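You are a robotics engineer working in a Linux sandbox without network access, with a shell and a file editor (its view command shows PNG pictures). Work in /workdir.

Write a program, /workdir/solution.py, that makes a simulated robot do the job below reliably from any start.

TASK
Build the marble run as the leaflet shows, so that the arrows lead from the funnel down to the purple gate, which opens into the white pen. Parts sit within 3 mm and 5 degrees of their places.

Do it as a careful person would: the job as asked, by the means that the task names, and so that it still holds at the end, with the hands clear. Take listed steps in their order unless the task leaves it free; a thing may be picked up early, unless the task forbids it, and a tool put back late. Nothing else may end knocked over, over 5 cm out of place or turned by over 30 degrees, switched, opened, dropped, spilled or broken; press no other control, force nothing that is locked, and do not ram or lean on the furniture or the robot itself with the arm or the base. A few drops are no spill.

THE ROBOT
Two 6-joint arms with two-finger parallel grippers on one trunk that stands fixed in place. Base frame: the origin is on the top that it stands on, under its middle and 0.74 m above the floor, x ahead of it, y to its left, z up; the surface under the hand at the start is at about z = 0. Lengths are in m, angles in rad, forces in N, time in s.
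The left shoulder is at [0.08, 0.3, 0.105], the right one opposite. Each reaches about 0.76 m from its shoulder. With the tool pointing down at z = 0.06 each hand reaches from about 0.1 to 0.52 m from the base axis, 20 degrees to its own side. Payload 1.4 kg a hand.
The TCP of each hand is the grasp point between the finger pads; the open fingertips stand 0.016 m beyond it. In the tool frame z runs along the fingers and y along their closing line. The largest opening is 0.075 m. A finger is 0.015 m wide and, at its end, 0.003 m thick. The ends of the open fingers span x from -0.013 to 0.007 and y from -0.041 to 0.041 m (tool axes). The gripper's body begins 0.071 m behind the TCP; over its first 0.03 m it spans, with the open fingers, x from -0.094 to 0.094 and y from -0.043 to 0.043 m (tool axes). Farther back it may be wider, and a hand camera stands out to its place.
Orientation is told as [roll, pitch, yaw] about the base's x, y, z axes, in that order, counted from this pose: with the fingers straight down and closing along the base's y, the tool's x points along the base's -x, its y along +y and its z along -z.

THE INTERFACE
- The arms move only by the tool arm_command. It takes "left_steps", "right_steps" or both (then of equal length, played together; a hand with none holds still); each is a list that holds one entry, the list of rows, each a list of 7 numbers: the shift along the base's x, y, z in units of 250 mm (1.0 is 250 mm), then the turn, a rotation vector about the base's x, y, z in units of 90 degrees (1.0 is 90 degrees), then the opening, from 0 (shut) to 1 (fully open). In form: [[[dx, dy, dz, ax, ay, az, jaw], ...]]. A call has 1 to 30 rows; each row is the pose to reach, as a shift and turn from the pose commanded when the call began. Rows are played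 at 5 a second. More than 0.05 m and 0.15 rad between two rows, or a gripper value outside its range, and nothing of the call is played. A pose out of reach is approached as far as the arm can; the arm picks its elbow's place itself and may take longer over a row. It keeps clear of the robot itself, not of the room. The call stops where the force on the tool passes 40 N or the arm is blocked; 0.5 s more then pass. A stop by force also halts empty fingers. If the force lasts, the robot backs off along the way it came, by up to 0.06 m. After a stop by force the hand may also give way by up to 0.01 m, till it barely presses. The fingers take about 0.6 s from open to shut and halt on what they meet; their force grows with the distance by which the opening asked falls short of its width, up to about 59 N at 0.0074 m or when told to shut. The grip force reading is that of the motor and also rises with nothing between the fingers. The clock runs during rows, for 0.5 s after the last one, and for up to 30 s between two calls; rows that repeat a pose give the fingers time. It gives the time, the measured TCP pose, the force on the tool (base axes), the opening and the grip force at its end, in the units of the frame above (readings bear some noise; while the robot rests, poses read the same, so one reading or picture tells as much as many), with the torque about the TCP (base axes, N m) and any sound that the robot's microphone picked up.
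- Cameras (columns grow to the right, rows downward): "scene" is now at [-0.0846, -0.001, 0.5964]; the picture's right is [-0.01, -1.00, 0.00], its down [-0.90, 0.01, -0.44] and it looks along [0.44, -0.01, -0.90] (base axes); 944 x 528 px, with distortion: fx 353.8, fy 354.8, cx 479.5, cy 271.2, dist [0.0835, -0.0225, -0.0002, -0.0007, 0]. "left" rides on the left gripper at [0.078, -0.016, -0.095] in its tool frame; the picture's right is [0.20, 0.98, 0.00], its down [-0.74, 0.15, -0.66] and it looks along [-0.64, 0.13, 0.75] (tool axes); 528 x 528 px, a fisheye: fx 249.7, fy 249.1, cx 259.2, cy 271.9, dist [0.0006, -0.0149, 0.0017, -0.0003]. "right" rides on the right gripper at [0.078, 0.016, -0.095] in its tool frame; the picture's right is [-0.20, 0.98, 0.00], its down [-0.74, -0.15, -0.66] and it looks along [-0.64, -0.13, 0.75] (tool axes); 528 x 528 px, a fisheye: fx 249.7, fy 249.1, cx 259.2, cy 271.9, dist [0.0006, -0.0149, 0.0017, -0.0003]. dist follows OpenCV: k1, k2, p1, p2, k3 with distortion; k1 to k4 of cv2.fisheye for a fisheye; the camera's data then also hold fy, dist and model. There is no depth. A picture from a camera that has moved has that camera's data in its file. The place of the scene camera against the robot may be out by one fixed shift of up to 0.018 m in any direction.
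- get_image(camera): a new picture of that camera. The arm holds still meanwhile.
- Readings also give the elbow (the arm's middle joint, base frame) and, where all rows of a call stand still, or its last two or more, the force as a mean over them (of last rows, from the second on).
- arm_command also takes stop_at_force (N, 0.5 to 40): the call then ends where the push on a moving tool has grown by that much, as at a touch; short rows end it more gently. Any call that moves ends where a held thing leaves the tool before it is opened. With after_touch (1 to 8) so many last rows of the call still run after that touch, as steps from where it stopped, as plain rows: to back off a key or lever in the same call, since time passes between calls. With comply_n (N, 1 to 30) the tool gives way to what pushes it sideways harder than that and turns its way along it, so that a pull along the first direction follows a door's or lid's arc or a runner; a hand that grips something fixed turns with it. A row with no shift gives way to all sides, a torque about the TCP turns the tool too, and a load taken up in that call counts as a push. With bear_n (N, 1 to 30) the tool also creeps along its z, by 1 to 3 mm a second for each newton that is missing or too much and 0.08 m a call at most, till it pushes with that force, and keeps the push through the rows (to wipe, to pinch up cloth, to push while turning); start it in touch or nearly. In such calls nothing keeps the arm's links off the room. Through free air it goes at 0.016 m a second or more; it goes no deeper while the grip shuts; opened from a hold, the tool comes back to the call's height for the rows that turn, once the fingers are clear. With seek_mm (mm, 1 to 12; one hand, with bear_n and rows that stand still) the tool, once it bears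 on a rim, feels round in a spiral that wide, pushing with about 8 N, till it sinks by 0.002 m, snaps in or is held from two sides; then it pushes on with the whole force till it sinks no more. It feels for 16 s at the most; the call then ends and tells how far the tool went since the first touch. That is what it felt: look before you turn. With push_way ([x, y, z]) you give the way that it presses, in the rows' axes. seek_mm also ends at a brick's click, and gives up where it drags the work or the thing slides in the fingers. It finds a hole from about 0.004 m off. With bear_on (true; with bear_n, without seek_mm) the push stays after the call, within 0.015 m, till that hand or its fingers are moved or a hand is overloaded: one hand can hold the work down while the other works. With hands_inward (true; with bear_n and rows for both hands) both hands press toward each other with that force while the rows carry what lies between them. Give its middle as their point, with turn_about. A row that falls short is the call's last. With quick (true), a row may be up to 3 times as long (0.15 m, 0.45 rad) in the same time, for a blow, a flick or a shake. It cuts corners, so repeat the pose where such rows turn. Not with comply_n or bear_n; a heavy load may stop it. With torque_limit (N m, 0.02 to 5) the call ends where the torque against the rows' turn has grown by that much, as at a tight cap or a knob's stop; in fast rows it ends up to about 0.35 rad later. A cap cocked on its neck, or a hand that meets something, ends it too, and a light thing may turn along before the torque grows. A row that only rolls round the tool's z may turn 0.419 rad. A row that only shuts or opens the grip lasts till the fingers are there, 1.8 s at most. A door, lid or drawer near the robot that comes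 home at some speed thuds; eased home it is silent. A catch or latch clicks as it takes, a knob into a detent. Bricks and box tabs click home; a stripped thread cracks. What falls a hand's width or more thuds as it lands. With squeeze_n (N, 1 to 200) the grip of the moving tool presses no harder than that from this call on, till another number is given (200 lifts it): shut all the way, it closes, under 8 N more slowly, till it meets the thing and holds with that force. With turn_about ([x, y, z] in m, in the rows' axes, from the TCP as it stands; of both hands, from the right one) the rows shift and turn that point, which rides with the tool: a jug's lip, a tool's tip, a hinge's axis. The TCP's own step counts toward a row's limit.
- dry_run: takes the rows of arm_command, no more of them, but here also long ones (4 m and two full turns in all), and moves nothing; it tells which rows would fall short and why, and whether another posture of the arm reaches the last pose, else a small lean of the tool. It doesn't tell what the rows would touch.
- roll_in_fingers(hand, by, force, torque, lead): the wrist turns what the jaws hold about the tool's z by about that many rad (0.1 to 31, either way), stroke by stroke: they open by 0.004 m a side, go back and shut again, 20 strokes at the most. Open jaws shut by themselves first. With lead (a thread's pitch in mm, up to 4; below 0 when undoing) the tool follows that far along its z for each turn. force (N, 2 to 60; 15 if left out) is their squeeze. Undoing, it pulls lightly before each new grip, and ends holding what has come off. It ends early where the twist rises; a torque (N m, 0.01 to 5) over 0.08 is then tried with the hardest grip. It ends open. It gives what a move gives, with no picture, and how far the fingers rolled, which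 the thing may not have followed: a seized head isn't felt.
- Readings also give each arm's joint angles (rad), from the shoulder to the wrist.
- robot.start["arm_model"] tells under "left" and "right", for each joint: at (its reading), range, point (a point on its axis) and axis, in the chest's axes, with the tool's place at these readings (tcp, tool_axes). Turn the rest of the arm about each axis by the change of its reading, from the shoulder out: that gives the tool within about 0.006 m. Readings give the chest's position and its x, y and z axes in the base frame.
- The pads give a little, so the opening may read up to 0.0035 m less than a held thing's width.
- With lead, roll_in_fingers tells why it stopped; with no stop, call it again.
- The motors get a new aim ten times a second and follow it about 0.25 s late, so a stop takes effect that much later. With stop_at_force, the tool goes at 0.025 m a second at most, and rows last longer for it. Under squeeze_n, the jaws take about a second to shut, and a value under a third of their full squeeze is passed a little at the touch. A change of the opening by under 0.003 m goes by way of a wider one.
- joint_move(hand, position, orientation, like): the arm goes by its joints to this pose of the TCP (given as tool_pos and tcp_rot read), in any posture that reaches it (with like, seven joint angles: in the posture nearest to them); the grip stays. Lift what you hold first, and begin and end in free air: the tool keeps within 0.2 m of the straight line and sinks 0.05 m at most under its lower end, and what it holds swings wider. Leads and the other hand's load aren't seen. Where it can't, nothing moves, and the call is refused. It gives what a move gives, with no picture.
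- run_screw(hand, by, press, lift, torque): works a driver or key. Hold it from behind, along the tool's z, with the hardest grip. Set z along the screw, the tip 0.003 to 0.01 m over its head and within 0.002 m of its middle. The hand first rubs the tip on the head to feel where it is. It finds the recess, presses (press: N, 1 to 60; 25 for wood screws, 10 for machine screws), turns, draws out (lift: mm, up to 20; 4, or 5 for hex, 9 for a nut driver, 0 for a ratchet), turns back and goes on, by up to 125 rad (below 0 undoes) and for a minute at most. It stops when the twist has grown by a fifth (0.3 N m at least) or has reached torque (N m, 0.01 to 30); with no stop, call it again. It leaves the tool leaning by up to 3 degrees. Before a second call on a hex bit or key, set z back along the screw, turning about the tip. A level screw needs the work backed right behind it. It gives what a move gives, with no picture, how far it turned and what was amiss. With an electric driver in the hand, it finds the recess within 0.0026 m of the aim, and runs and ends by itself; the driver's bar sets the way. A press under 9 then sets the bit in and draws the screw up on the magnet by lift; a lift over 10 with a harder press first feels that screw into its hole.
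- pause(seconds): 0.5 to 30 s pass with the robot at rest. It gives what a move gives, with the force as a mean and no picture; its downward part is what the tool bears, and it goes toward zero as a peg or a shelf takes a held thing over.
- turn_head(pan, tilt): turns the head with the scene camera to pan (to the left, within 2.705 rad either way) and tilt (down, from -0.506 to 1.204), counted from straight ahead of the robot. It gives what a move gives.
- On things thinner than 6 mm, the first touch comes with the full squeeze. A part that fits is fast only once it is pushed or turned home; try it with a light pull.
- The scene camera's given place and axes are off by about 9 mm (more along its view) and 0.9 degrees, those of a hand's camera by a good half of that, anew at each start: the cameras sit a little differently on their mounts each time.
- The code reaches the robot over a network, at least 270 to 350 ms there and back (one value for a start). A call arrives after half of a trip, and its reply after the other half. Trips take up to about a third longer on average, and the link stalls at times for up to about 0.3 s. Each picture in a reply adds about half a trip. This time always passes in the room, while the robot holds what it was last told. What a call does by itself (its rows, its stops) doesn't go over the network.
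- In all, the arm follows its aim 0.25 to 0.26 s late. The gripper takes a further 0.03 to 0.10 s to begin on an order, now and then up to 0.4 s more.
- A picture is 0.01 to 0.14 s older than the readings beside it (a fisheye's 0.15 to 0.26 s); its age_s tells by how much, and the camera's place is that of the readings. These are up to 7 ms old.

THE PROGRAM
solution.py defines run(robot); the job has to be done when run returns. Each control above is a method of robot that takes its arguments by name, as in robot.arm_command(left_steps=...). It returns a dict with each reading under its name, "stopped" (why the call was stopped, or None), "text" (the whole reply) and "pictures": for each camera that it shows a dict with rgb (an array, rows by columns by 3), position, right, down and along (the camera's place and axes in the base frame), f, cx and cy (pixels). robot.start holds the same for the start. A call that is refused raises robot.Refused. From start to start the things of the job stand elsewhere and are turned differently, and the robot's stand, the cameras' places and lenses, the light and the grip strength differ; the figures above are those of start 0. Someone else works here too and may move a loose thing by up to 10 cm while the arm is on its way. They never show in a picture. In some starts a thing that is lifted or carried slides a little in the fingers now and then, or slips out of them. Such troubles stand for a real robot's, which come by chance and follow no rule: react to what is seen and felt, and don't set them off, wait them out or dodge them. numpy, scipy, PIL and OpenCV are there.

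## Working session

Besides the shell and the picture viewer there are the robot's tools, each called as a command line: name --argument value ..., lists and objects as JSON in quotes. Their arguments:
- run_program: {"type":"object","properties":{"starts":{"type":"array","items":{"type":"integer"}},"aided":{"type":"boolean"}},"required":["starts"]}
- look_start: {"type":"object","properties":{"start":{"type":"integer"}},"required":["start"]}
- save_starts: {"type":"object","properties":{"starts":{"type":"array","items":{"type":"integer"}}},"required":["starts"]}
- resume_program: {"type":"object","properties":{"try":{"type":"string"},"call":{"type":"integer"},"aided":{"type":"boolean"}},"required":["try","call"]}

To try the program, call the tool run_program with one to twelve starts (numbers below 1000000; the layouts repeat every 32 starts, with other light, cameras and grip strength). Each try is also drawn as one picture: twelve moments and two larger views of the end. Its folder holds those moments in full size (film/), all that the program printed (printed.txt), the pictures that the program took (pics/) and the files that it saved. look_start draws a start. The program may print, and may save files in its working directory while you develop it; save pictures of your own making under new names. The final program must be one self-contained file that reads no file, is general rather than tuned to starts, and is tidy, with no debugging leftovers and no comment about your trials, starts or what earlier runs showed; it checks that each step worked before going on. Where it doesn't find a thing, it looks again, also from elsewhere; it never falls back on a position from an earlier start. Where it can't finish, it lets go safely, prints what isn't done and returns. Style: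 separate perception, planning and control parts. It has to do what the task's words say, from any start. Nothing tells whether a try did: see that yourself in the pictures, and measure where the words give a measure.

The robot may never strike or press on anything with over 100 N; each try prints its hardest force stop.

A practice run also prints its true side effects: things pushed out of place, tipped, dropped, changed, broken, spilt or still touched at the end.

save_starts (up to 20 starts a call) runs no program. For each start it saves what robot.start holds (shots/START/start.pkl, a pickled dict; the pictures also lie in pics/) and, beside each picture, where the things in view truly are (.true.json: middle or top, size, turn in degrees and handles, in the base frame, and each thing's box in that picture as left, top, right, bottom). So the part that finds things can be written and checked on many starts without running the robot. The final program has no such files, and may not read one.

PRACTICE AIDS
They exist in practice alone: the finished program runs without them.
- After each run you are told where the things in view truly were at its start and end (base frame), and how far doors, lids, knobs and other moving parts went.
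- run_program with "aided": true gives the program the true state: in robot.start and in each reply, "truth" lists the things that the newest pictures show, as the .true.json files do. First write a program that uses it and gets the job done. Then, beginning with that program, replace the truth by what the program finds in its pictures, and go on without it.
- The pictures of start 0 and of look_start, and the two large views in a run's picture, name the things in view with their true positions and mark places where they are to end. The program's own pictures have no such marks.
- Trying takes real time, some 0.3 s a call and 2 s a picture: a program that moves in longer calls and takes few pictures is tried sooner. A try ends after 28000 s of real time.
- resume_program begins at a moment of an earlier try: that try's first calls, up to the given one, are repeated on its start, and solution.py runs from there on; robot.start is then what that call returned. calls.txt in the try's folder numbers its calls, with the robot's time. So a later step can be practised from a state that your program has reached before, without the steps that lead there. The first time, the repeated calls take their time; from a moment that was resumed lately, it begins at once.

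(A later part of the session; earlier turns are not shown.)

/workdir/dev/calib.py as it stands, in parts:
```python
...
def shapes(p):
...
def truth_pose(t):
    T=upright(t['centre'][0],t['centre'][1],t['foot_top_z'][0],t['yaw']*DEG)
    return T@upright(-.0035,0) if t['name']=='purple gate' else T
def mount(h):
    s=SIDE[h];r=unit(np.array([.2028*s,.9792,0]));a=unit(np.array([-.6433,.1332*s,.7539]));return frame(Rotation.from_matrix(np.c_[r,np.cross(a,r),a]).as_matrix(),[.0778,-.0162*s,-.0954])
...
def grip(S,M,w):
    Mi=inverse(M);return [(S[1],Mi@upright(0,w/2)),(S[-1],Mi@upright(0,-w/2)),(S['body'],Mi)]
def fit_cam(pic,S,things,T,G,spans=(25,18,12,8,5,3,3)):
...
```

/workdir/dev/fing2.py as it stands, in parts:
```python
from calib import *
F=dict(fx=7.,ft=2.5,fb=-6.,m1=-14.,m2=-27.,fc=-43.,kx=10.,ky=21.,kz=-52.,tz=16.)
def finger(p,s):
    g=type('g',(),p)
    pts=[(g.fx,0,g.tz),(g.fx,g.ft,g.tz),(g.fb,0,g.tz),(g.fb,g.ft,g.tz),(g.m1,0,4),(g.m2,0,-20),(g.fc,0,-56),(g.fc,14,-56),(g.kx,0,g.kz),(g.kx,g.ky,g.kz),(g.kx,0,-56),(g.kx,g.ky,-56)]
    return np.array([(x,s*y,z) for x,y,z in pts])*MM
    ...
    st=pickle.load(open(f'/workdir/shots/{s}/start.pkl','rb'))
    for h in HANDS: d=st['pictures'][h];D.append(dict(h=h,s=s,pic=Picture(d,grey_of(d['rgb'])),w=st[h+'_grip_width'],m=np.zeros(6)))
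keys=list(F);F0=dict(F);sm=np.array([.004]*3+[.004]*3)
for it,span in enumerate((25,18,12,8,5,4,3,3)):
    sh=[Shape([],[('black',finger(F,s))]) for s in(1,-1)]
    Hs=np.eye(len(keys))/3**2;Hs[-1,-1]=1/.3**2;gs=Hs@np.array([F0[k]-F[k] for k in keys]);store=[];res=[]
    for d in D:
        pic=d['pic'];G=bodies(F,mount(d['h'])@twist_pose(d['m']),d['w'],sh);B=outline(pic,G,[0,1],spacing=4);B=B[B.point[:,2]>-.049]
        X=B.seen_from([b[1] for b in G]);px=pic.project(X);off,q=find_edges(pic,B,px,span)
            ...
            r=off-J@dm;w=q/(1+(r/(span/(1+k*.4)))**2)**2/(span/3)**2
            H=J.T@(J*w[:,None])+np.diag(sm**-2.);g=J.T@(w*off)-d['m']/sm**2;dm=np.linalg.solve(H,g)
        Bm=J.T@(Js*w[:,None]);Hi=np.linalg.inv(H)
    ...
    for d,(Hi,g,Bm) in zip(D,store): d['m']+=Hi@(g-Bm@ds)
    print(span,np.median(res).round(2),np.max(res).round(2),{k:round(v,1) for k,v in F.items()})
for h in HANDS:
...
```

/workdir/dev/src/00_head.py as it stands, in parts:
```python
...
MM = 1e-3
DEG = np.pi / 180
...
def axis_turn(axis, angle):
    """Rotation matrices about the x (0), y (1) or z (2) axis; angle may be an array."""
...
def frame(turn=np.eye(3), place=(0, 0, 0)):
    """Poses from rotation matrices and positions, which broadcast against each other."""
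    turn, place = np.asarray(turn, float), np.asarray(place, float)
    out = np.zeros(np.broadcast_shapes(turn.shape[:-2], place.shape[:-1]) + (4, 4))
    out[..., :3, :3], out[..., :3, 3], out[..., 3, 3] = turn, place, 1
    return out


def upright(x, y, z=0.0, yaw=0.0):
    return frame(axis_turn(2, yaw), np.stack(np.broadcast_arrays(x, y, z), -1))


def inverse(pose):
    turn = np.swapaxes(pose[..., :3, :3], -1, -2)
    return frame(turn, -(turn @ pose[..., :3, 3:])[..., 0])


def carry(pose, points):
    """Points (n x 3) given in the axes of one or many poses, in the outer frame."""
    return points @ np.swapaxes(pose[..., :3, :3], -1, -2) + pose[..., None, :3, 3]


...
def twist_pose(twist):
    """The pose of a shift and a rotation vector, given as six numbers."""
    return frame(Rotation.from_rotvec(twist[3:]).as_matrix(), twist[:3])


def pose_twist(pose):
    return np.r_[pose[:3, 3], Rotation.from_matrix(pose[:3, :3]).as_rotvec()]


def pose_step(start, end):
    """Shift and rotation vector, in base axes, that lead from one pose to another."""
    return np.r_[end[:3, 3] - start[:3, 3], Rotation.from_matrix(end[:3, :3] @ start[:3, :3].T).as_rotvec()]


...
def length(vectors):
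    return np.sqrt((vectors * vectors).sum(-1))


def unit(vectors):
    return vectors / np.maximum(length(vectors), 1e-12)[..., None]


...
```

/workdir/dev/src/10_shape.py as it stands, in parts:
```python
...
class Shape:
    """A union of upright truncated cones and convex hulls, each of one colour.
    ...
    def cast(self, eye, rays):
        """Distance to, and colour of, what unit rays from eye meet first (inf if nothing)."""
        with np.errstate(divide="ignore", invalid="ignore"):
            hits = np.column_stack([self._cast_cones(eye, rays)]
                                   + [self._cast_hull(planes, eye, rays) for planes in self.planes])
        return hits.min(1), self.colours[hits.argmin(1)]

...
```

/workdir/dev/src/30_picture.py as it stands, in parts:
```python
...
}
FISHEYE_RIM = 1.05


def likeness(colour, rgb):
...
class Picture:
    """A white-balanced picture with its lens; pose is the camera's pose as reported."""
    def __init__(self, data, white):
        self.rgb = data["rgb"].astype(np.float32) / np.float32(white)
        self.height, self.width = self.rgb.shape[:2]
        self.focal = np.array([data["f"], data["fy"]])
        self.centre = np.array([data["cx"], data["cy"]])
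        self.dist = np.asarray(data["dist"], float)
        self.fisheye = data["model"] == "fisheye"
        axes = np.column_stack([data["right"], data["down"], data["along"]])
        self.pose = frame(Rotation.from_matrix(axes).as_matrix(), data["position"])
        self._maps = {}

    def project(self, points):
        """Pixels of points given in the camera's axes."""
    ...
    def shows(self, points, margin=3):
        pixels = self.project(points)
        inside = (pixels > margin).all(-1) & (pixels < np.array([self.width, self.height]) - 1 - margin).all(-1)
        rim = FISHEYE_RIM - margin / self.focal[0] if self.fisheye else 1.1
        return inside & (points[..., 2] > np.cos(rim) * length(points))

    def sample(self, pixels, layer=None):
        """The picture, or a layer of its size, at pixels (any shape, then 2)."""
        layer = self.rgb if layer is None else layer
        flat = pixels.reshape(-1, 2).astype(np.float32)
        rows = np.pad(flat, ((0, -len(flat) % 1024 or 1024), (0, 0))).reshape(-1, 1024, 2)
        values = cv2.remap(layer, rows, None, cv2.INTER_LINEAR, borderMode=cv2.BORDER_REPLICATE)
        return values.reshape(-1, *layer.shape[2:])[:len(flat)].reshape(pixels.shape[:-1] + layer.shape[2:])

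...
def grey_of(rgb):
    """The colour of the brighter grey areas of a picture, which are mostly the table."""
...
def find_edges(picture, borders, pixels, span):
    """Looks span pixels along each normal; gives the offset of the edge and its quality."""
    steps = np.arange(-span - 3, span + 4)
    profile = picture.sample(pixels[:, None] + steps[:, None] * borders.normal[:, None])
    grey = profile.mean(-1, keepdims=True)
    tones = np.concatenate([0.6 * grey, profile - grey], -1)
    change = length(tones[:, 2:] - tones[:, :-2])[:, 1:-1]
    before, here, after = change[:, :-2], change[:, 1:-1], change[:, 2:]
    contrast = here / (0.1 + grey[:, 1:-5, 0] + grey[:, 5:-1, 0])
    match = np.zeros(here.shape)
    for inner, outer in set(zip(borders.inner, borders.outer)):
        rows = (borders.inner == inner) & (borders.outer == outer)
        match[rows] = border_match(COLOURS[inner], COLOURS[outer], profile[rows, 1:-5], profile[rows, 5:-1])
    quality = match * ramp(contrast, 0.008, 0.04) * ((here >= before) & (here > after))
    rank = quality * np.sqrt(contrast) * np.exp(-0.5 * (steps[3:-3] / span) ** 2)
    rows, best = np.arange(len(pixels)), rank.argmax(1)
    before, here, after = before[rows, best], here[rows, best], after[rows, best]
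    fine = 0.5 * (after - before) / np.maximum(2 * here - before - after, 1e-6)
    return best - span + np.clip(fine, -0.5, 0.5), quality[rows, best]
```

View /workdir/v/z.jpg

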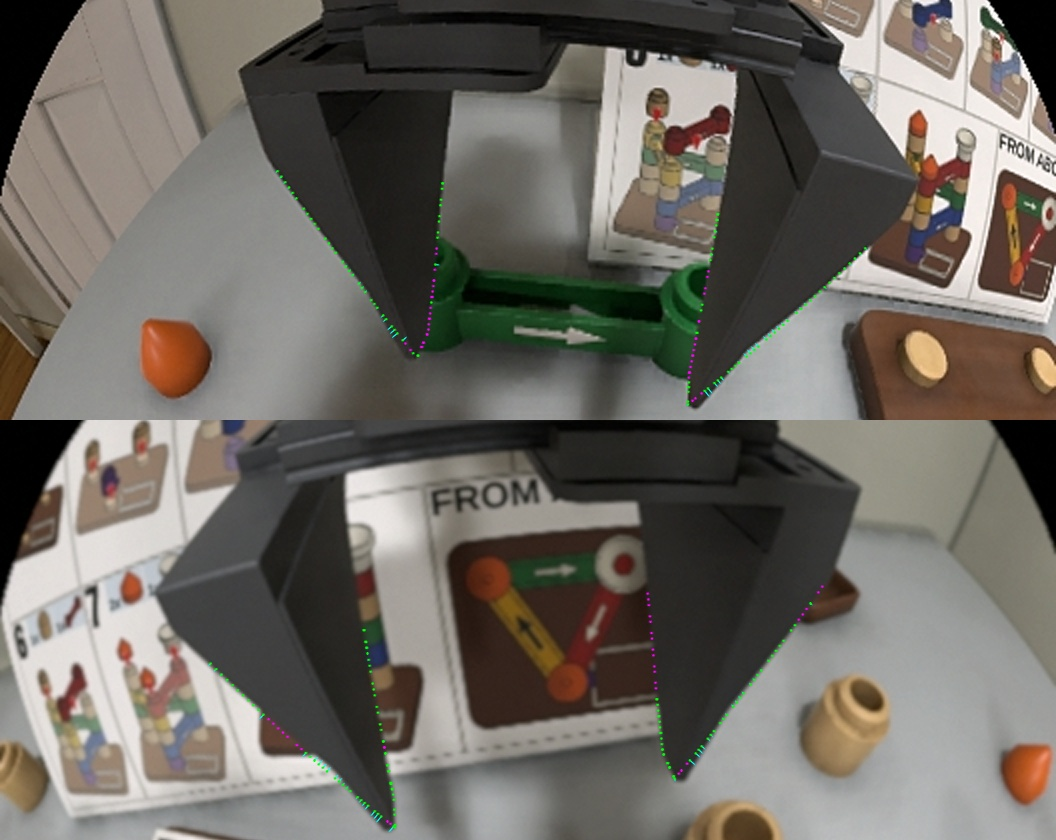

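```bash
cd /workdir/dev; python3 - <<'E'
s=open('fing2.py').read()
s=s.replace("F=dict(fx=7.,ft=2.5,fb=-6.,m1=-14.,m2=-27.,fc=-43.,kx=10.,ky=21.,kz=-52.,tz=16.)","F=dict(fx=6.,ft=2.,fb=-4.,m1=-14.,m2=-31.,fc=-44.,kx=10.,ky=21.,kz=-52.,nx=7.5,ny=3.5,nz=5.,tz=16.)")
s=s.replace("pts=[(g.fx,0,g.tz),(g.fx,g.ft,g.tz),(g.fb,0,g.tz),(g.fb,g.ft,g.tz),(g.m1,0,4),","pts=[(g.fx,0,g.tz),(g.fx,g.ft,g.tz),(g.fb,0,g.tz),(g.fb,g.ft,g.tz),(g.m1,0,g.nz),(g.m1,2.5,g.nz),(g.nx,0,g.nz),(g.nx,g.ny,g.nz),")
s=s.replace("Shape([],[('black',finger(F,s))])","Shape([],[('black',finger(F,s)[:8]),('black',finger(F,s)[4:])])")
s=s.replace("(25,18,12,8,5,4,3,3)","(25,18,12,8,5,4,4,3,3,3,3,3)").replace("{k:round(v,1) for","{k:round(float(v),1) for")
s=s.replace("g=J.T@(w*off)-d['m']/sm**2","g=J.T@(w*off)-(d['m']-d['m0'])/sm**2").replace("m=np.zeros(6)))","m=np.zeros(6),m0=np.zeros(6)))")
s=s.replace("        pic=d['pic'];G=","""        sm=np.array([.004]*6);K={(5,'left'):[1,-.4,.5,0,-.24,-.04],(14,'left'):[-.4,4.5,0,-.23,-.06,.03],(30,'left'):[2.6,-6.35,-1.9,.34,.21,0],(5,'right'):[-1.4,-1.15,0,.11,-.03,.02],(14,'right'):[5.2,-.5,-5.1,-.3,-.27,-.15],(30,'right'):[.07,.85,1.5,.14,-.13,-.08]}
        if (d['s'],d['h']) in K: sm=np.array([.0002]*3+[.001]*3);d['m0']=pose_twist(inverse(mount(d['h']))@twist_pose(np.array(K[d['s'],d['h']])*[MM,MM,MM,DEG,DEG,DEG])@mount(d['h']))
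        pic=d['pic'];G=""").replace("Hs[-1,-1]=1/.3**2;","")
open('fing2.py','w').write(s)
E
python3 fing2.py | tail -11
```

```text
3 0.11 0.22 {'fx': 6.3, 'ft': 2.5, 'fb': -5.8, 'm1': -27.3, 'm2': -31.1, 'fc': -44.2, 'kx': 6.8, 'ky': 22.5, 'kz': -51.4, 'nx': 6.8, 'ny': 7.0, 'nz': -13.8, 'tz': 13.8}
3 0.11 0.22 {'fx': 6.3, 'ft': 2.5, 'fb': -5.8, 'm1': -27.4, 'm2': -31.1, 'fc': -44.2, 'kx': 6.8, 'ky': 22.5, 'kz': -51.4, 'nx': 6.8, 'ny': 7.1, 'nz': -13.8, 'tz': 13.8}
3 0.11 0.22 {'fx': 6.3, 'ft': 2.5, 'fb': -5.8, 'm1': -27.4, 'm2': -31.1, 'fc': -44.2, 'kx': 6.8, 'ky': 22.5, 'kz': -51.4, 'nx': 6.8, 'ny': 7.1, 'nz': -13.8, 'tz': 13.8}
left [-1.38  1.02  0.38] [3.67 3.52 4.21] [-0.02  0.03  0.02] [0.14 0.09 0.19]
5 [ 0.93 -0.39  0.4 ] [ 0.   -0.25 -0.04]
14 [-0.38  4.71 -0.17] [-0.25 -0.06  0.  ]
30 [ 2.91 -6.43 -1.81] [ 0.37  0.24 -0.02]
right [-0.21  0.11 -1.05] [3.73 2.68 3.63] [-0.01  0.04  0.08] [0.09 0.1  0.2 ]
5 [-1.38 -1.6   0.13] [ 0.15 -0.02  0.06]
14 [ 5.16 -0.47 -5.04] [-0.32 -0.27 -0.15]
30 [0.18 0.87 1.7 ] [ 0.12 -0.11 -0.07]
```

View /workdir/v/z.jpg

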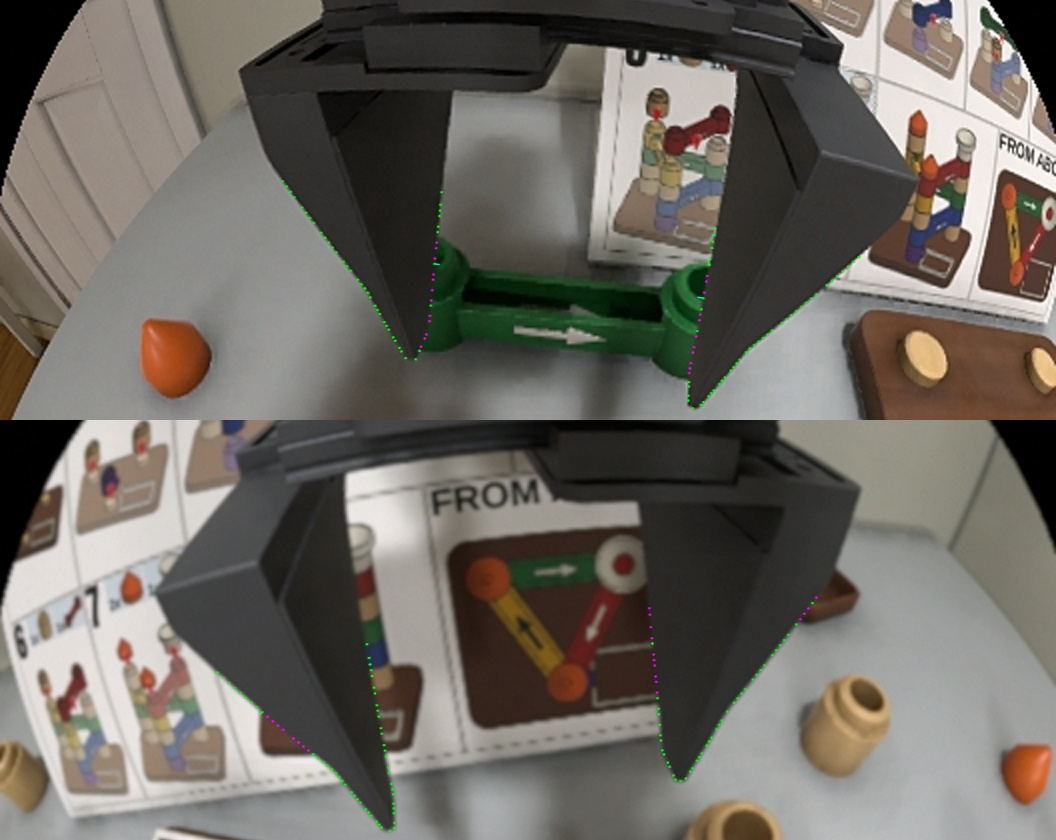

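```bash
cd /workdir/dev; cat > rect.py <<'E'
from calib import *
P=json.load(open('P.json'));S=shapes(P)
things,data=pickle.load(open('/workdir/v/c5.pkl','rb'))
cands={'wall':[],'top':[]}
for i,d in enumerate(data):
    pic=Picture(d['pic'],grey_of(d['pic']['rgb']))
    for n,X in things:
        if 'chute' not in n: continue
        R=inverse(d['T'])@X;eye=inverse(R)[:3,3]-[0,0,.017];pts=carry(R,np.array([[-.04,0,.017],[.04,0,.017]]))
        if not pic.shows(pts,20).all(): continue
        G=grip(S,mount(d['h']),.075)
        if (cast(G,unit(carry(R,np.array([[x,0,.017] for x in np.linspace(-.03,.03,7)]))))[0]<1).any(): continue
        cands['wall'].append((abs(eye[1])/length(eye)**3,i,n,np.sign(eye[1])));cands['top'].append(((eye[2]-2*abs(eye[1]))/length(eye)**3,i,n,0))
out=[]
for k in cands:
    for sc,i,n,sg in sorted(cands[k])[::-1][:3]:
        d=data[i];pic=Picture(d['pic'],grey_of(d['pic']['rgb']));X=dict(things)[n]
        T,_,_=fit_cam(pic,S,[(n,X)],d['T'],grip(S,mount(d['h']),.075),(4,3,3))
        u,v=np.meshgrid(np.arange(-60,60,.125),np.arange(20,-20,-.125))
        p=np.stack([u,0*u+sg*14,v+17],-1) if k=='wall' else np.stack([u,v,0*u+(10 if len(out)<5 else 28)],-1)
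        im=np.clip(pic.sample(pic.project(carry(inverse(T)@X,p.reshape(-1,3)*MM)).reshape(u.shape+(2,)))[...,::-1]*200,0,255).astype(np.uint8)
        im=np.ascontiguousarray(im);im[::80,::4]=(255,0,255);im[::4,::80]=(255,0,255);im[160,::2]=(255,255,0);im[::2,480]=(255,255,0);out.append(im);print(k,n,(inverse(X)@T)[:3,3])
cv2.imwrite('/workdir/v/z.jpg',np.hstack([np.vstack(out[:3]),np.vstack(out[3:])]))
E
python3 rect.py
```

```text
wall red chute [ 0.   -0.11  0.14]
wall yellow chute [ 0.   -0.12  0.14]
wall red chute [ 0.07 -0.19  0.13]
top red chute [ 0.08 -0.01  0.18]
top blue chute [-0.04  0.03  0.22]
top yellow chute [ 0.09 -0.03  0.19]
```

View /workdir/v/z.jpg

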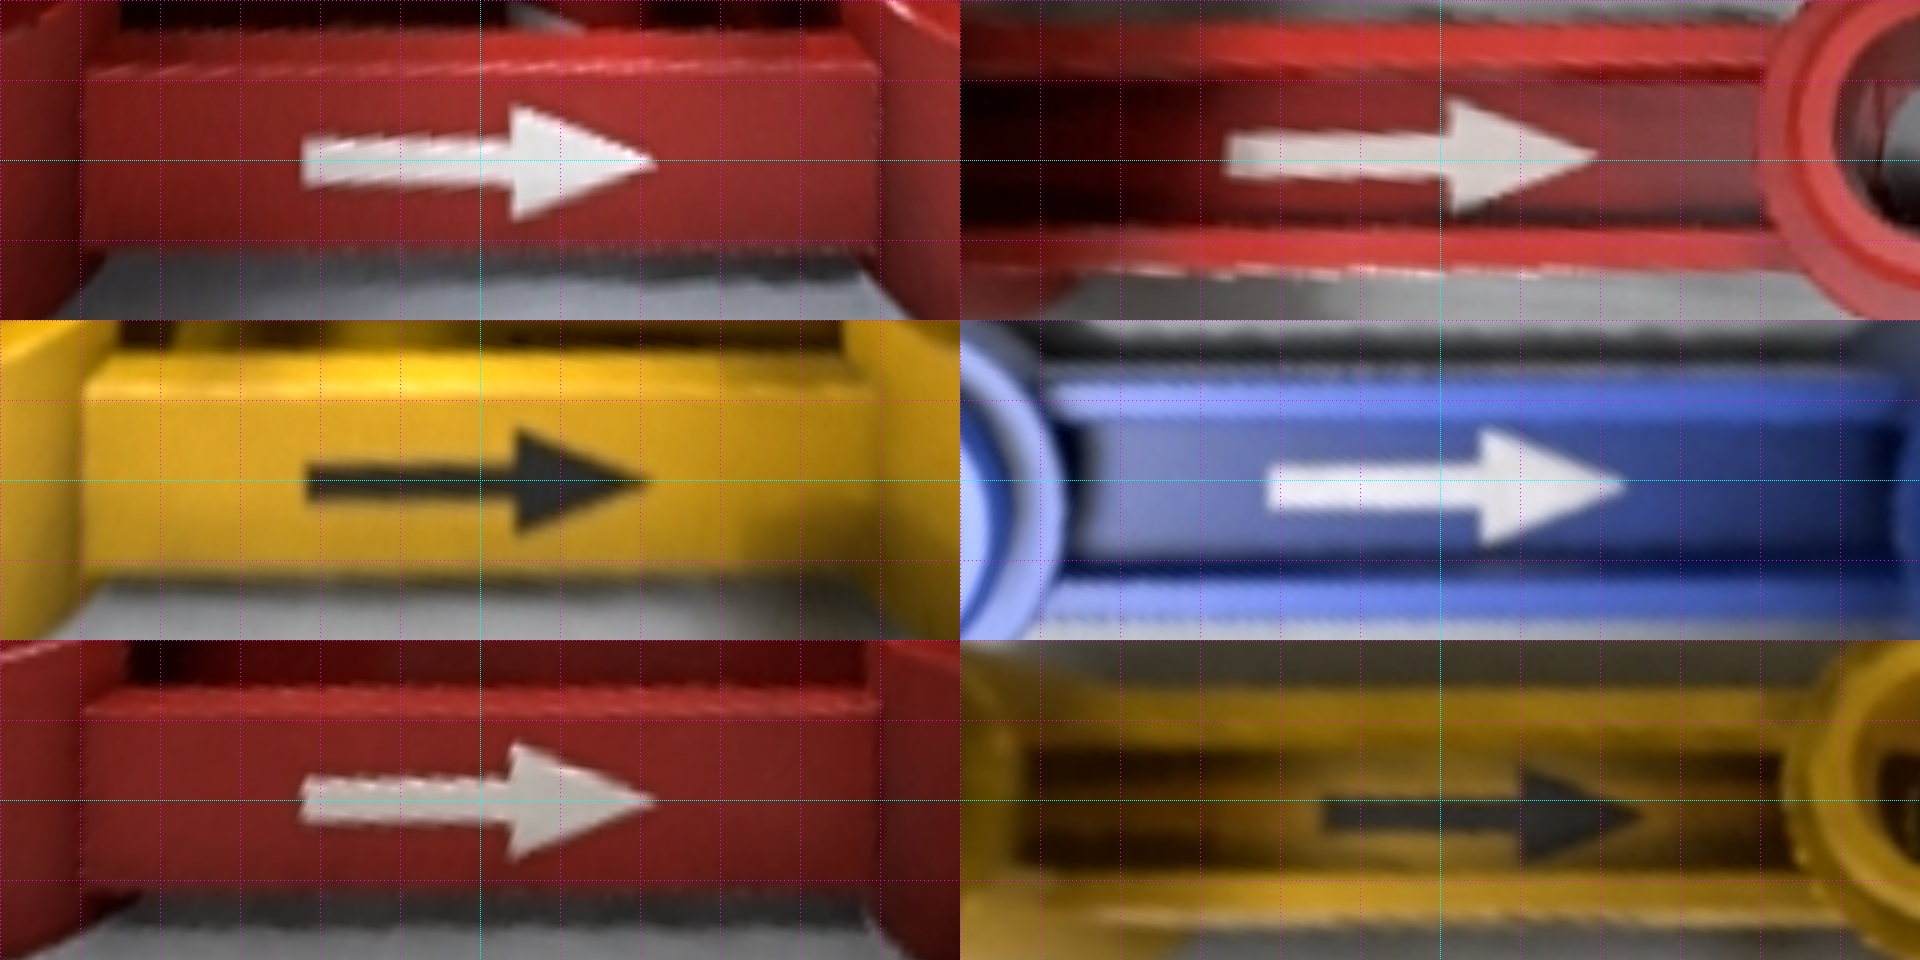

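```bash
cd /workdir/dev; cat > crops.py <<'E'
from calib import *
P=json.load(open('P.json'));S=shapes(P)
things,data=pickle.load(open('/workdir/v/c5.pkl','rb'));X=dict(things)
def crop(pic,T,p,r,size=240):
    c=carry(inverse(T),p[None])[0];px=pic.project(c);n=r*pic.focal[0]/length(c)
    u,v=np.meshgrid(*[np.linspace(-n,n,size)]*2);sg=-1 if pic.fisheye else 1
    return np.clip(cv2.remap(pic.rgb,(px[0]+sg*u).astype('f'),(px[1]+sg*v).astype('f'),cv2.INTER_CUBIC)[...,::-1]*170,0,255).astype(np.uint8)
rows=[]
for n in('marble funnel','purple gate'):
    c=[]
    for d in data:
        pic=Picture(d['pic'],grey_of(d['pic']['rgb']));p=X[n][:3,3]+[0,0,.022];q=carry(inverse(d['T']),p[None])
        if pic.shows(q,40)[0] and cast(grip(S,mount(d['h']),.075),unit(q))[0][0]>1: c.append((length(q)[0],crop(pic,d['T'],p,.048)))
    c.sort(key=lambda a:a[0]);rows.append(np.hstack([(c*6)[i][1] for i in range(6)]))
c=[]
for s in range(32):
    st=pickle.load(open(f'/workdir/shots/{s}/start.pkl','rb'));d=st['pictures']['scene'];pic=Picture(d,grey_of(d['rgb']))
    t=json.load(open(f'/workdir/shots/{s}/pics/000_scene.true.json'));t=t['things'] if isinstance(t,dict) else t
    t=[a for a in t if a['name']=='marble funnel']
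    if t: c.append(crop(pic,pic.pose,np.array(t[0]['centre']),.075,144))
print(len(c));rows+=[np.hstack(c[:10]),np.hstack(c[10:20])]
cv2.imwrite('/workdir/v/z.jpg',np.vstack(rows))
E
python3 crops.py
```

```text
32
```

View /workdir/v/z.jpg

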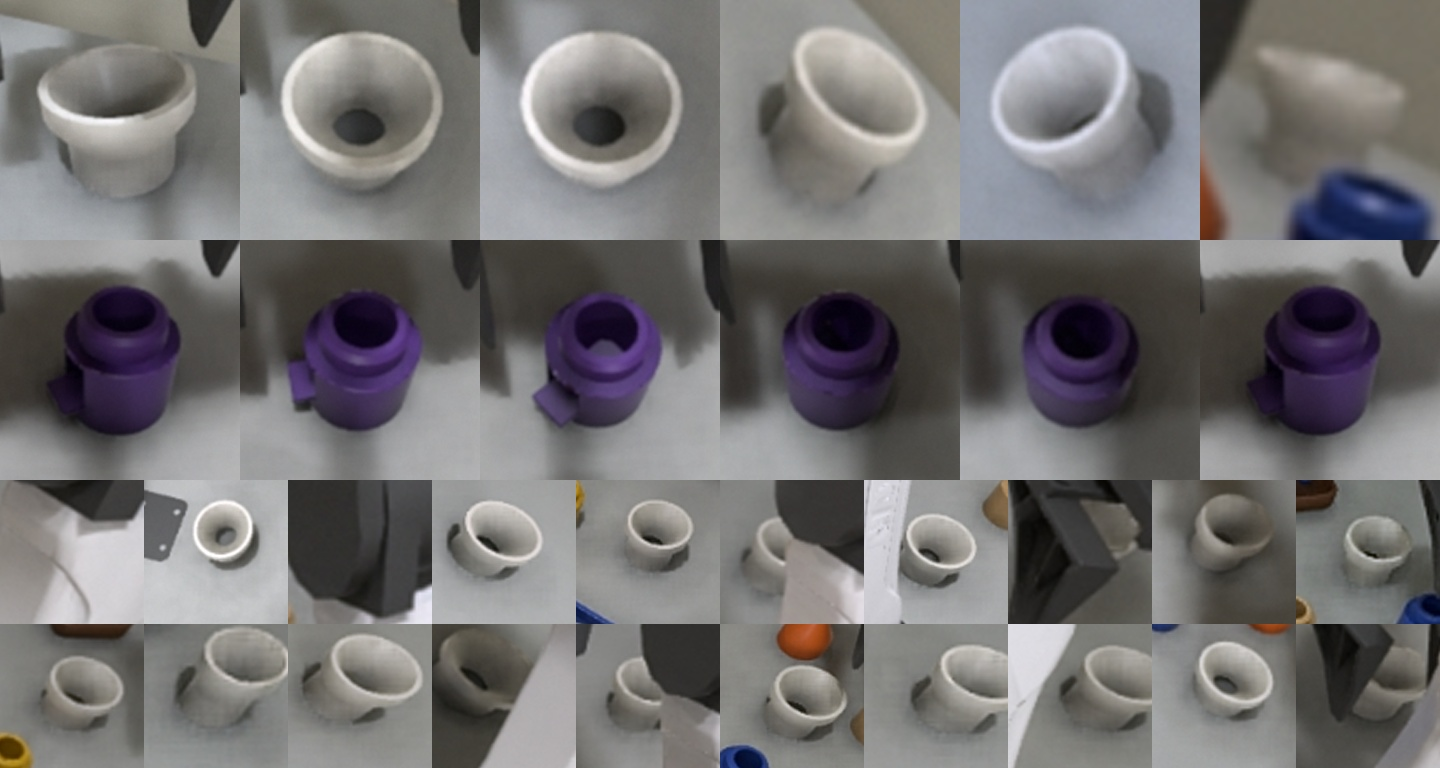

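```bash
cd /workdir/dev; cat > lay.py <<'E'
import json,numpy as np
def truth(s):
    out={}
    for c in('scene','left','right'):
        t=json.load(open(f'/workdir/shots/{s}/pics/000_{c}.true.json'));t=t['things'] if isinstance(t,dict) else t
        for a in t: out[(a['name'],tuple(a['centre']))]=a
    return list(out.values())
if __name__=='__main__':
  from collections import Counter
  print(Counter(a['name'] for s in range(32) for a in truth(s)))
  for a in truth(5):
    if 'dish' in a['name'] or 'leaflet' in a['name']: print(a)
  def pts(a):
    c=np.array(a['centre'][:2]);y=np.radians(a['yaw']);u=np.array([np.cos(y),np.sin(y)]);v=np.array([-u[1],u[0]])
    if 'chute' in a['name']: return np.array([np.r_[c+u*t,.022 if abs(t)>.06 else .014] for t in np.linspace(-.0675,.0675,9)])
    if 'board' in a['name']: return np.array([np.r_[c+u*t+v*w,.019] for t in np.linspace(-.096,.096,15) for w in np.linspace(-.078,.078,13)])
    if 'leaflet' in a['name']: return np.array([np.r_[c+u*t-v*a['size'][1]/2,0] for t in np.linspace(-.21,.21,41)])
    return np.array([np.r_[c,max(a['size'][:2])/2]])
  gaps={}
  for s in range(32):
    T=[a for a in truth(s) if a['name']!='marble' and 'yaw' in a]
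    for i,a in enumerate(T):
        for b in T[:i]:
            A,B=pts(a),pts(b);g=(np.linalg.norm(A[:,None,:2]-B[:,:2],axis=-1)-A[:,2:]-B[:,2]).min()
            k=tuple(sorted(next((w for w in('dish','leaflet','board') if w in n['name']),'part') for n in(a,b)));gaps.setdefault(k,[]).append(round(g*1e3))
  for k,v in gaps.items(): print(k,sorted(v)[:14])
E
python3 lay.py; python3 - <<'E'
import pickle,cv2,numpy as np
L=[e['pic']['rgb'] for s in(5,30) for e in pickle.load(open(f'/workdir/runs/007_start{s}/log.pkl','rb')) if e['kind']=='img' and e['cam']=='scene']
cv2.imwrite('/workdir/v/z.jpg',np.vstack([np.hstack([L[0],L[3]]),np.hstack([L[1],L[5]])])[...,::-1])
E
```

```text
Counter({'tower tube': 191, 'tower roof': 64, 'marble run board': 32, 'purple gate': 32, 'blue chute': 32, 'green chute': 32, 'yellow chute': 32, 'red chute': 32, 'marble funnel': 32, 'marble': 17, 'marble run leaflet': 14, 'marble dish': 1})
('board', 'part') [21, 23, 24, 24, 24, 25, 27, 28, 31, 31, 31, 32, 33, 33]
('part', 'part') [18, 24, 24, 25, 26, 27, 28, 29, 29, 29, 29, 30, 30, 30]
('board', 'leaflet') [22, 26, 31, 32, 52, 53, 57, 67, 83, 96, 131, 148, 170, 172]
('leaflet', 'part') [19, 26, 28, 35, 36, 38, 39, 39, 42, 44, 45, 49, 50, 52]
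('board', 'dish') [344]
('dish', 'part') [68, 70, 149, 168, 260, 326, 567, 576, 669, 674, 676, 756, 790]
```

View /workdir/v/z.jpg

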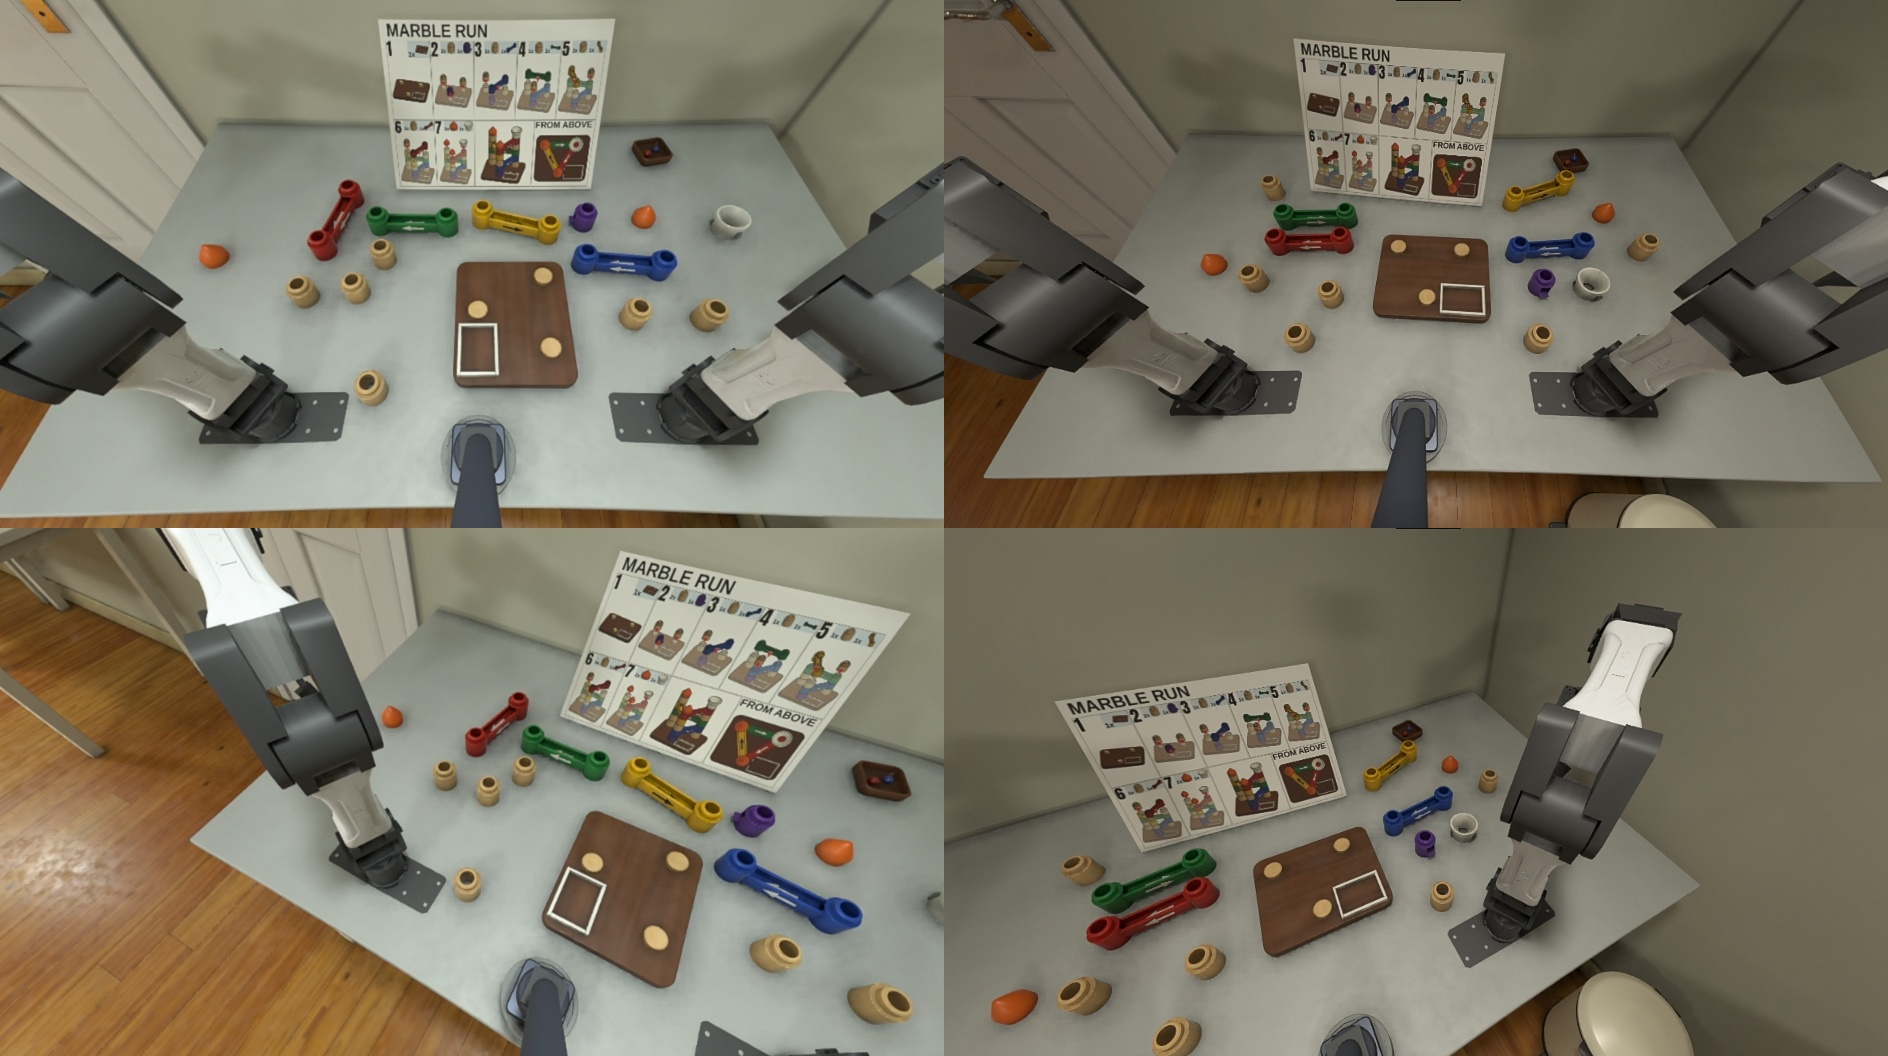

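```bash
cd /workdir/dev; python3 - <<'E'
s=open('src/30_picture.py').read()
s=s.replace('''        self.height, self.width = self.rgb.shape[:2]
''','''        self.light = self.rgb ** GAMMA
        self.height, self.width = self.rgb.shape[:2]
''').replace("FISHEYE_RIM = 1.05\n","FISHEYE_RIM = 1.05\nGAMMA = 2.2\n")
s=s.replace('''    profile = picture.sample(pixels[:, None] + steps[:, None] * borders.normal[:, None])
    grey = profile.mean(-1, keepdims=True)
    tones = np.concatenate([0.6 * grey, profile - grey], -1)
''','''    light = picture.sample(pixels[:, None] + steps[:, None] * borders.normal[:, None], picture.light)
    profile, grey = light ** (1 / GAMMA), light.mean(-1, keepdims=True)
    tones = np.concatenate([0.6 * grey, light - grey], -1)
''').replace("contrast = here / (0.1 + grey[:, 1:-5, 0] + grey[:, 5:-1, 0])","contrast = here / GAMMA / (0.02 + grey[:, 1:-5, 0] + grey[:, 5:-1, 0])")
open('src/30_picture.py','w').write(s)
E
cat calib2.py; cp P.json P_gamma.json; python3 calib.py | awk '{print $(NF-2),$(NF-1)}' | tr '\n' ';'; time python3 calib2.py | tail -5
```

```text
from calib import *
from scipy.spatial import cKDTree
things,data=pickle.load(open('/workdir/v/c5.pkl','rb'))
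P=dict(P0);P.update(H=38,c0=6,c1=30,ax=-75,Bx=60,cx=-7,bh=20)
try: P.update(json.load(open('P.json')))
except Exception: pass
keys=[k for k in P if k not in('fx','fz','ft','fk_x','fk_y','fk_z','fb_x','fb_z','fc_x','fc_z')]
fixed=dict(R=22,ht=49,L=67.5,bx=115,by=97.5)
pics=[Picture(d['pic'],grey_of(d['pic']['rgb'])) for d in data]
Ts=[d['T'] for d in data];X0=[X for n,X in things];Xs=[X.copy() for X in X0]
nk,nt,nc=len(keys),len(things),len(data);N=nk+3*nt+6*nc
for it,span in enumerate([8,6,4,3,3,3]):
    S=shapes(P);Sd=[shapes({**P,k:P[k]+.02}) for k in keys]
    H=np.zeros((N,N));g=np.zeros(N);out=[];res=[]
    for i,(d,pic) in enumerate(zip(data,pics)):
        T=Ts[i];bodies=[(S[n],inverse(T)@X) for (n,_),X in zip(things,Xs)]+grip(S,mount(d['h']),.075)
        B=outline(pic,bodies,range(nt));X=B.seen_from([b[1] for b in bodies]);px=pic.project(X);off,q=find_edges(pic,B,px,span)
        n3=np.einsum('ni,nij->nj',B.normal,pic.slopes(X));J=np.zeros((len(B),N));J[:,nk+3*nt+6*i:][:,:6]=-np.c_[n3,np.cross(X,n3)]
        for b in set(B.body):
            m=np.flatnonzero(B.body==b);nl=n3[m]@bodies[b][1][:3,:3];p=B.point[m];name=things[b][0]
            J[m,nk+3*b:nk+3*b+3]=np.c_[nl[:,:2],np.cross(p,nl)[:,2]]
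            eye=inverse(bodies[b][1])[:3,3];e0,_=S[name].edges(eye)
            for j in range(nk):
                e1,t1=Sd[j][name].edges(eye)
                if e1.shape==e0.shape and np.abs(e1-e0).max()<1e-9: continue
                dist,ix=cKDTree(e1).query(p);v=e1[ix]-p;v-=t1[ix]*(v*t1[ix]).sum(1)[:,None];v[length(v)>1e-4]=0
                J[m,j]=(v*nl).sum(1)/.02
        w=q/(1+(off/(span/4))**2)**2
        H+=J.T@(J*w[:,None]);g+=J.T@(w*off);res+=list(off[q>.5]);out.append(draw(pic,B,px,off,q) if it==5 else None)
        s=slice(nk+3*nt+6*i,nk+3*nt+6*i+6);Pi=np.diag([1/.02**2]*3+[1/.07**2]*3);H[s,s]+=Pi;g[s]-=Pi@pose_twist(inverse(pic.pose)@T)
    for j,k in enumerate(keys):
        H[j,j]+=.3
        if k in fixed: H[j,j]+=30;g[j]+=30*(fixed[k]-P[k])
    for b in range(nt):
        s=slice(nk+3*b,nk+3*b+3);Pi=np.diag([1/.0003**2]*2+[1/.005**2])*4;H[s,s]+=Pi;g[s]-=Pi@pose_twist(inverse(X0[b])@Xs[b])[[0,1,5]]
    dx=np.linalg.solve(H,g)
    for j,k in enumerate(keys): P[k]+=dx[j]
    for b in range(nt): v=dx[nk+3*b:][:3];Xs[b]=Xs[b]@upright(v[0],v[1],0,v[2])
    for i in range(nc): Ts[i]=Ts[i]@twist_pose(dx[nk+3*nt+6*i:][:6])
    print(it,np.median(np.abs(res)))
sd=np.sqrt(np.diag(np.linalg.inv(H)))
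print(' '.join(f'{k}={P[k]:.2f}({sd[j]:.2f})' for j,k in enumerate(keys)))
for b in range(nt): print(things[b][0],(pose_twist(inverse(X0[b])@Xs[b])[[0,1,5]]*[1e3,1e3,1/DEG]),end='; ')
json.dump(P,open('P.json','w'))
for d,T in zip(data,Ts): d['T']=T
pickle.dump((things,data),open('/workdir/v/c5.pkl','wb'))
cv2.imwrite('/workdir/v/z.jpg',np.vstack([np.hstack([out[i][400:900,200:900] for i in r]) for r in((2,6,10),(22,28,8),(7,18,24))]))
0.83 0.47;0.85 0.46;0.81 0.52;0.87 0.36;0.87 0.43;0.88 0.42;0.8 0.31;0.93 0.37;0.91 0.18;0.79 0.55;0.71 0.53;0.77 0.41;0.76 0.31;0.78 0.53;0.79 0.55;0.84 0.33;0.77 0.44;0.8 0.38;0.8 0.41;0.79 0.35;0.84 0.11;0.85 0.14;0.84 0.18;0.79 0.35;0.79 0.48;0.73 0.54;0.81 0.58;0.82 0.23;0.8 0.45;0.86 0.29;0.75 0.36;0.74 0.17;3 0.16730430722236633
4 0.1615571677684784
5 0.1599605679512024
R=21.90(0.02) H=37.34(0.10) rs=16.41(0.10) hs=46.68(0.19) rt=14.89(0.06) ht=48.68(0.06) rb=11.43(0.01) L=67.50(0.03) cw=13.79(0.06) c0=6.01(0.11) c1=28.76(0.10) roof_h=16.78(0.27) roof_r=4.29(0.52) roof_t=40.53(0.61) fn_h0=19.52(0.91) fn_h1=31.86(0.37) fn_R=29.29(0.11) fn_H=41.96(0.21) fn_ri=25.84(0.10) bx=114.29(0.08) by=96.48(0.08) bh=20.54(0.11) bc=19.38(0.27) ax=-77.35(0.16) ay=58.41(0.18) Bx=57.86(0.17) By=58.05(0.17) cx=-10.16(0.18) cy=-58.85(0.14) pr=15.68(0.08) ph=31.95(0.18) px0=16.08(0.14) px1=101.08(0.15) py0=-89.86(0.12) py1=-27.27(0.13) pt=3.52(0.12) pz=29.63(0.14) gx=29.06(0.17) gy=8.39(0.31) gz=13.05(1.02) gz1=14.24(0.85) gzi=17.38(1.25)
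marble run board [ 0.28  0.12 -0.33]; purple gate [-0.14  0.29 -0.01]; blue chute [ 0.    0.16 -0.08]; green chute [-0.27 -0.21 -0.09]; yellow chute [-0.17 -0.42  0.15]; red chute [-0.29 -0.08 -0.44]; tower tube [-0.48  0.04 -0.  ]; tower tube [ 0.23 -0.06  0.  ]; tower tube [ 0.09 -0.06 -0.  ]; tower tube [ 0.01  0.07 -0.  ]; tower tube [ 0.31  0.21 -0.  ]; tower tube [ 0.04 -0.39 -0.  ]; marble funnel [ 0.02 -0.08  0.  ]; tower roof [ 0.12 -0.01  0.  ]; tower roof [ 0.05  0.15 -0.  ]; 
real	0m24.461s
user	0m41.286s
sys	0m0.392s
```

```bash
cd /workdir/dev; cat > rect2.py <<'E'
from calib import *
P=json.load(open('P.json'));S=shapes(P);out=[]
for s in(5,14,30):
    L=pickle.load(open(f'/workdir/runs/007_start{s}/log.pkl','rb'))
    things=[(t['name'],truth_pose(t)) for t in L[0]['r']['truth'] if t['name'] in S]
    ex={t['name']:t for e in L for t in e['r'].get('truth',[]) if 'leaflet' in t['name'] or 'dish' in t['name']}
    print([(k,v['centre'],v['size'],v['yaw'],v.get('tilt')) for k,v in ex.items()])
    for e in [e for e in L if e['kind']=='img' and e['cam']=='scene']:
        pic=Picture(e['pic'],grey_of(e['pic']['rgb']));T,dbg,C=fit_cam(pic,S,things,pic.pose,[],(15,10,8,5,3,3));st=pose_step(pic.pose,T);print(s,st[:3]/MM,st[3:]/DEG,np.median(np.abs(dbg[2][dbg[3]>.3])))
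        if len(out)<(5,14,30).index(s)+1 and 'marble run leaflet' in ex:
            t=ex['marble run leaflet'];X=upright(*t['centre'][:2],0,t['yaw']*DEG)@upright(0,-.0965)@frame(axis_turn(0,-27*DEG))
            u,v=np.meshgrid(np.arange(-230,230,.7),np.arange(320,-20,-.7));p=np.stack([u,0*u,v],-1)
            im=np.ascontiguousarray(np.clip(pic.sample(pic.project(carry(inverse(T)@X,p.reshape(-1,3)*MM)).reshape(u.shape+(2,)))[...,::-1]*200,0,255).astype(np.uint8))
            im[(np.abs((v+25)%50-25)<.4)|(np.abs((u+25)%50-25)<.4)]=(255,0,255);out.append(im)
    if s==5:
        e=[e for e in L if e['kind']=='img' and e['cam']=='scene'][0];pic=Picture(e['pic'],grey_of(e['pic']['rgb']));T,_,_=fit_cam(pic,S,things,pic.pose,[],(15,10,8,5,3,3))
        x,y=np.meshgrid(np.arange(1,-.2,-.0015),np.arange(1,-1,-.0015),indexing='ij');p=np.stack([x,y,0*x],-1)
        im=np.ascontiguousarray(np.clip(pic.sample(pic.project(carry(inverse(T),p.reshape(-1,3))).reshape(x.shape+(2,)))[...,::-1]*170,0,255).astype(np.uint8))
        im[(np.abs((x+.05)%.1-.05)<.00076)|(np.abs((y+.05)%.1-.05)<.00076)]=(255,0,255);top=im
a=np.hstack(out[:2]);cv2.imwrite('/workdir/v/z.jpg',np.vstack([a,top[:,9:9+a.shape[1]]]))
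E
python3 rect2.py
```

```text
[('marble run leaflet', [0.624, -0.03, 0.133], [0.42, 0.193, 0.265], -90.0, 0)]
5 [-7.01 -2.76  7.8 ] [ 0.05 -0.44  0.08] 0.1893967092037201
5 [-7.55 -4.62  7.09] [ 0.28 -0.39  0.08] 0.1981702744960785
5 [-7.48 -1.69  6.7 ] [-0.13 -0.41  0.14] 0.1943720281124115
[('marble run leaflet', [0.624, -0.03, 0.133], [0.42, 0.193, 0.265], -90.0, 0)]
14 [ 1.64 -0.43 -4.8 ] [-0.39 -0.23 -0.25] 0.18796168267726898
14 [ 3.81 -3.42 -5.54] [-0.2  -0.46 -0.25] 0.19175241142511368
14 [ 0.89  3.99 -5.99] [-0.47 -0.   -0.32] 0.20427442342042923
[('marble run leaflet', [0.605, 0.046, 0.133], [0.42, 0.193, 0.265], -96.0, 0)]
30 [ -5.83 -12.75   0.32] [-0.22  0.33  0.39] 0.16461269557476044
30 [ -4.08 -12.97  -0.32] [-0.42  0.11  0.4 ] 0.17316628992557526
30 [ -8.06 -11.19   0.56] [0.01 0.47 0.35] 0.16963796317577362
```

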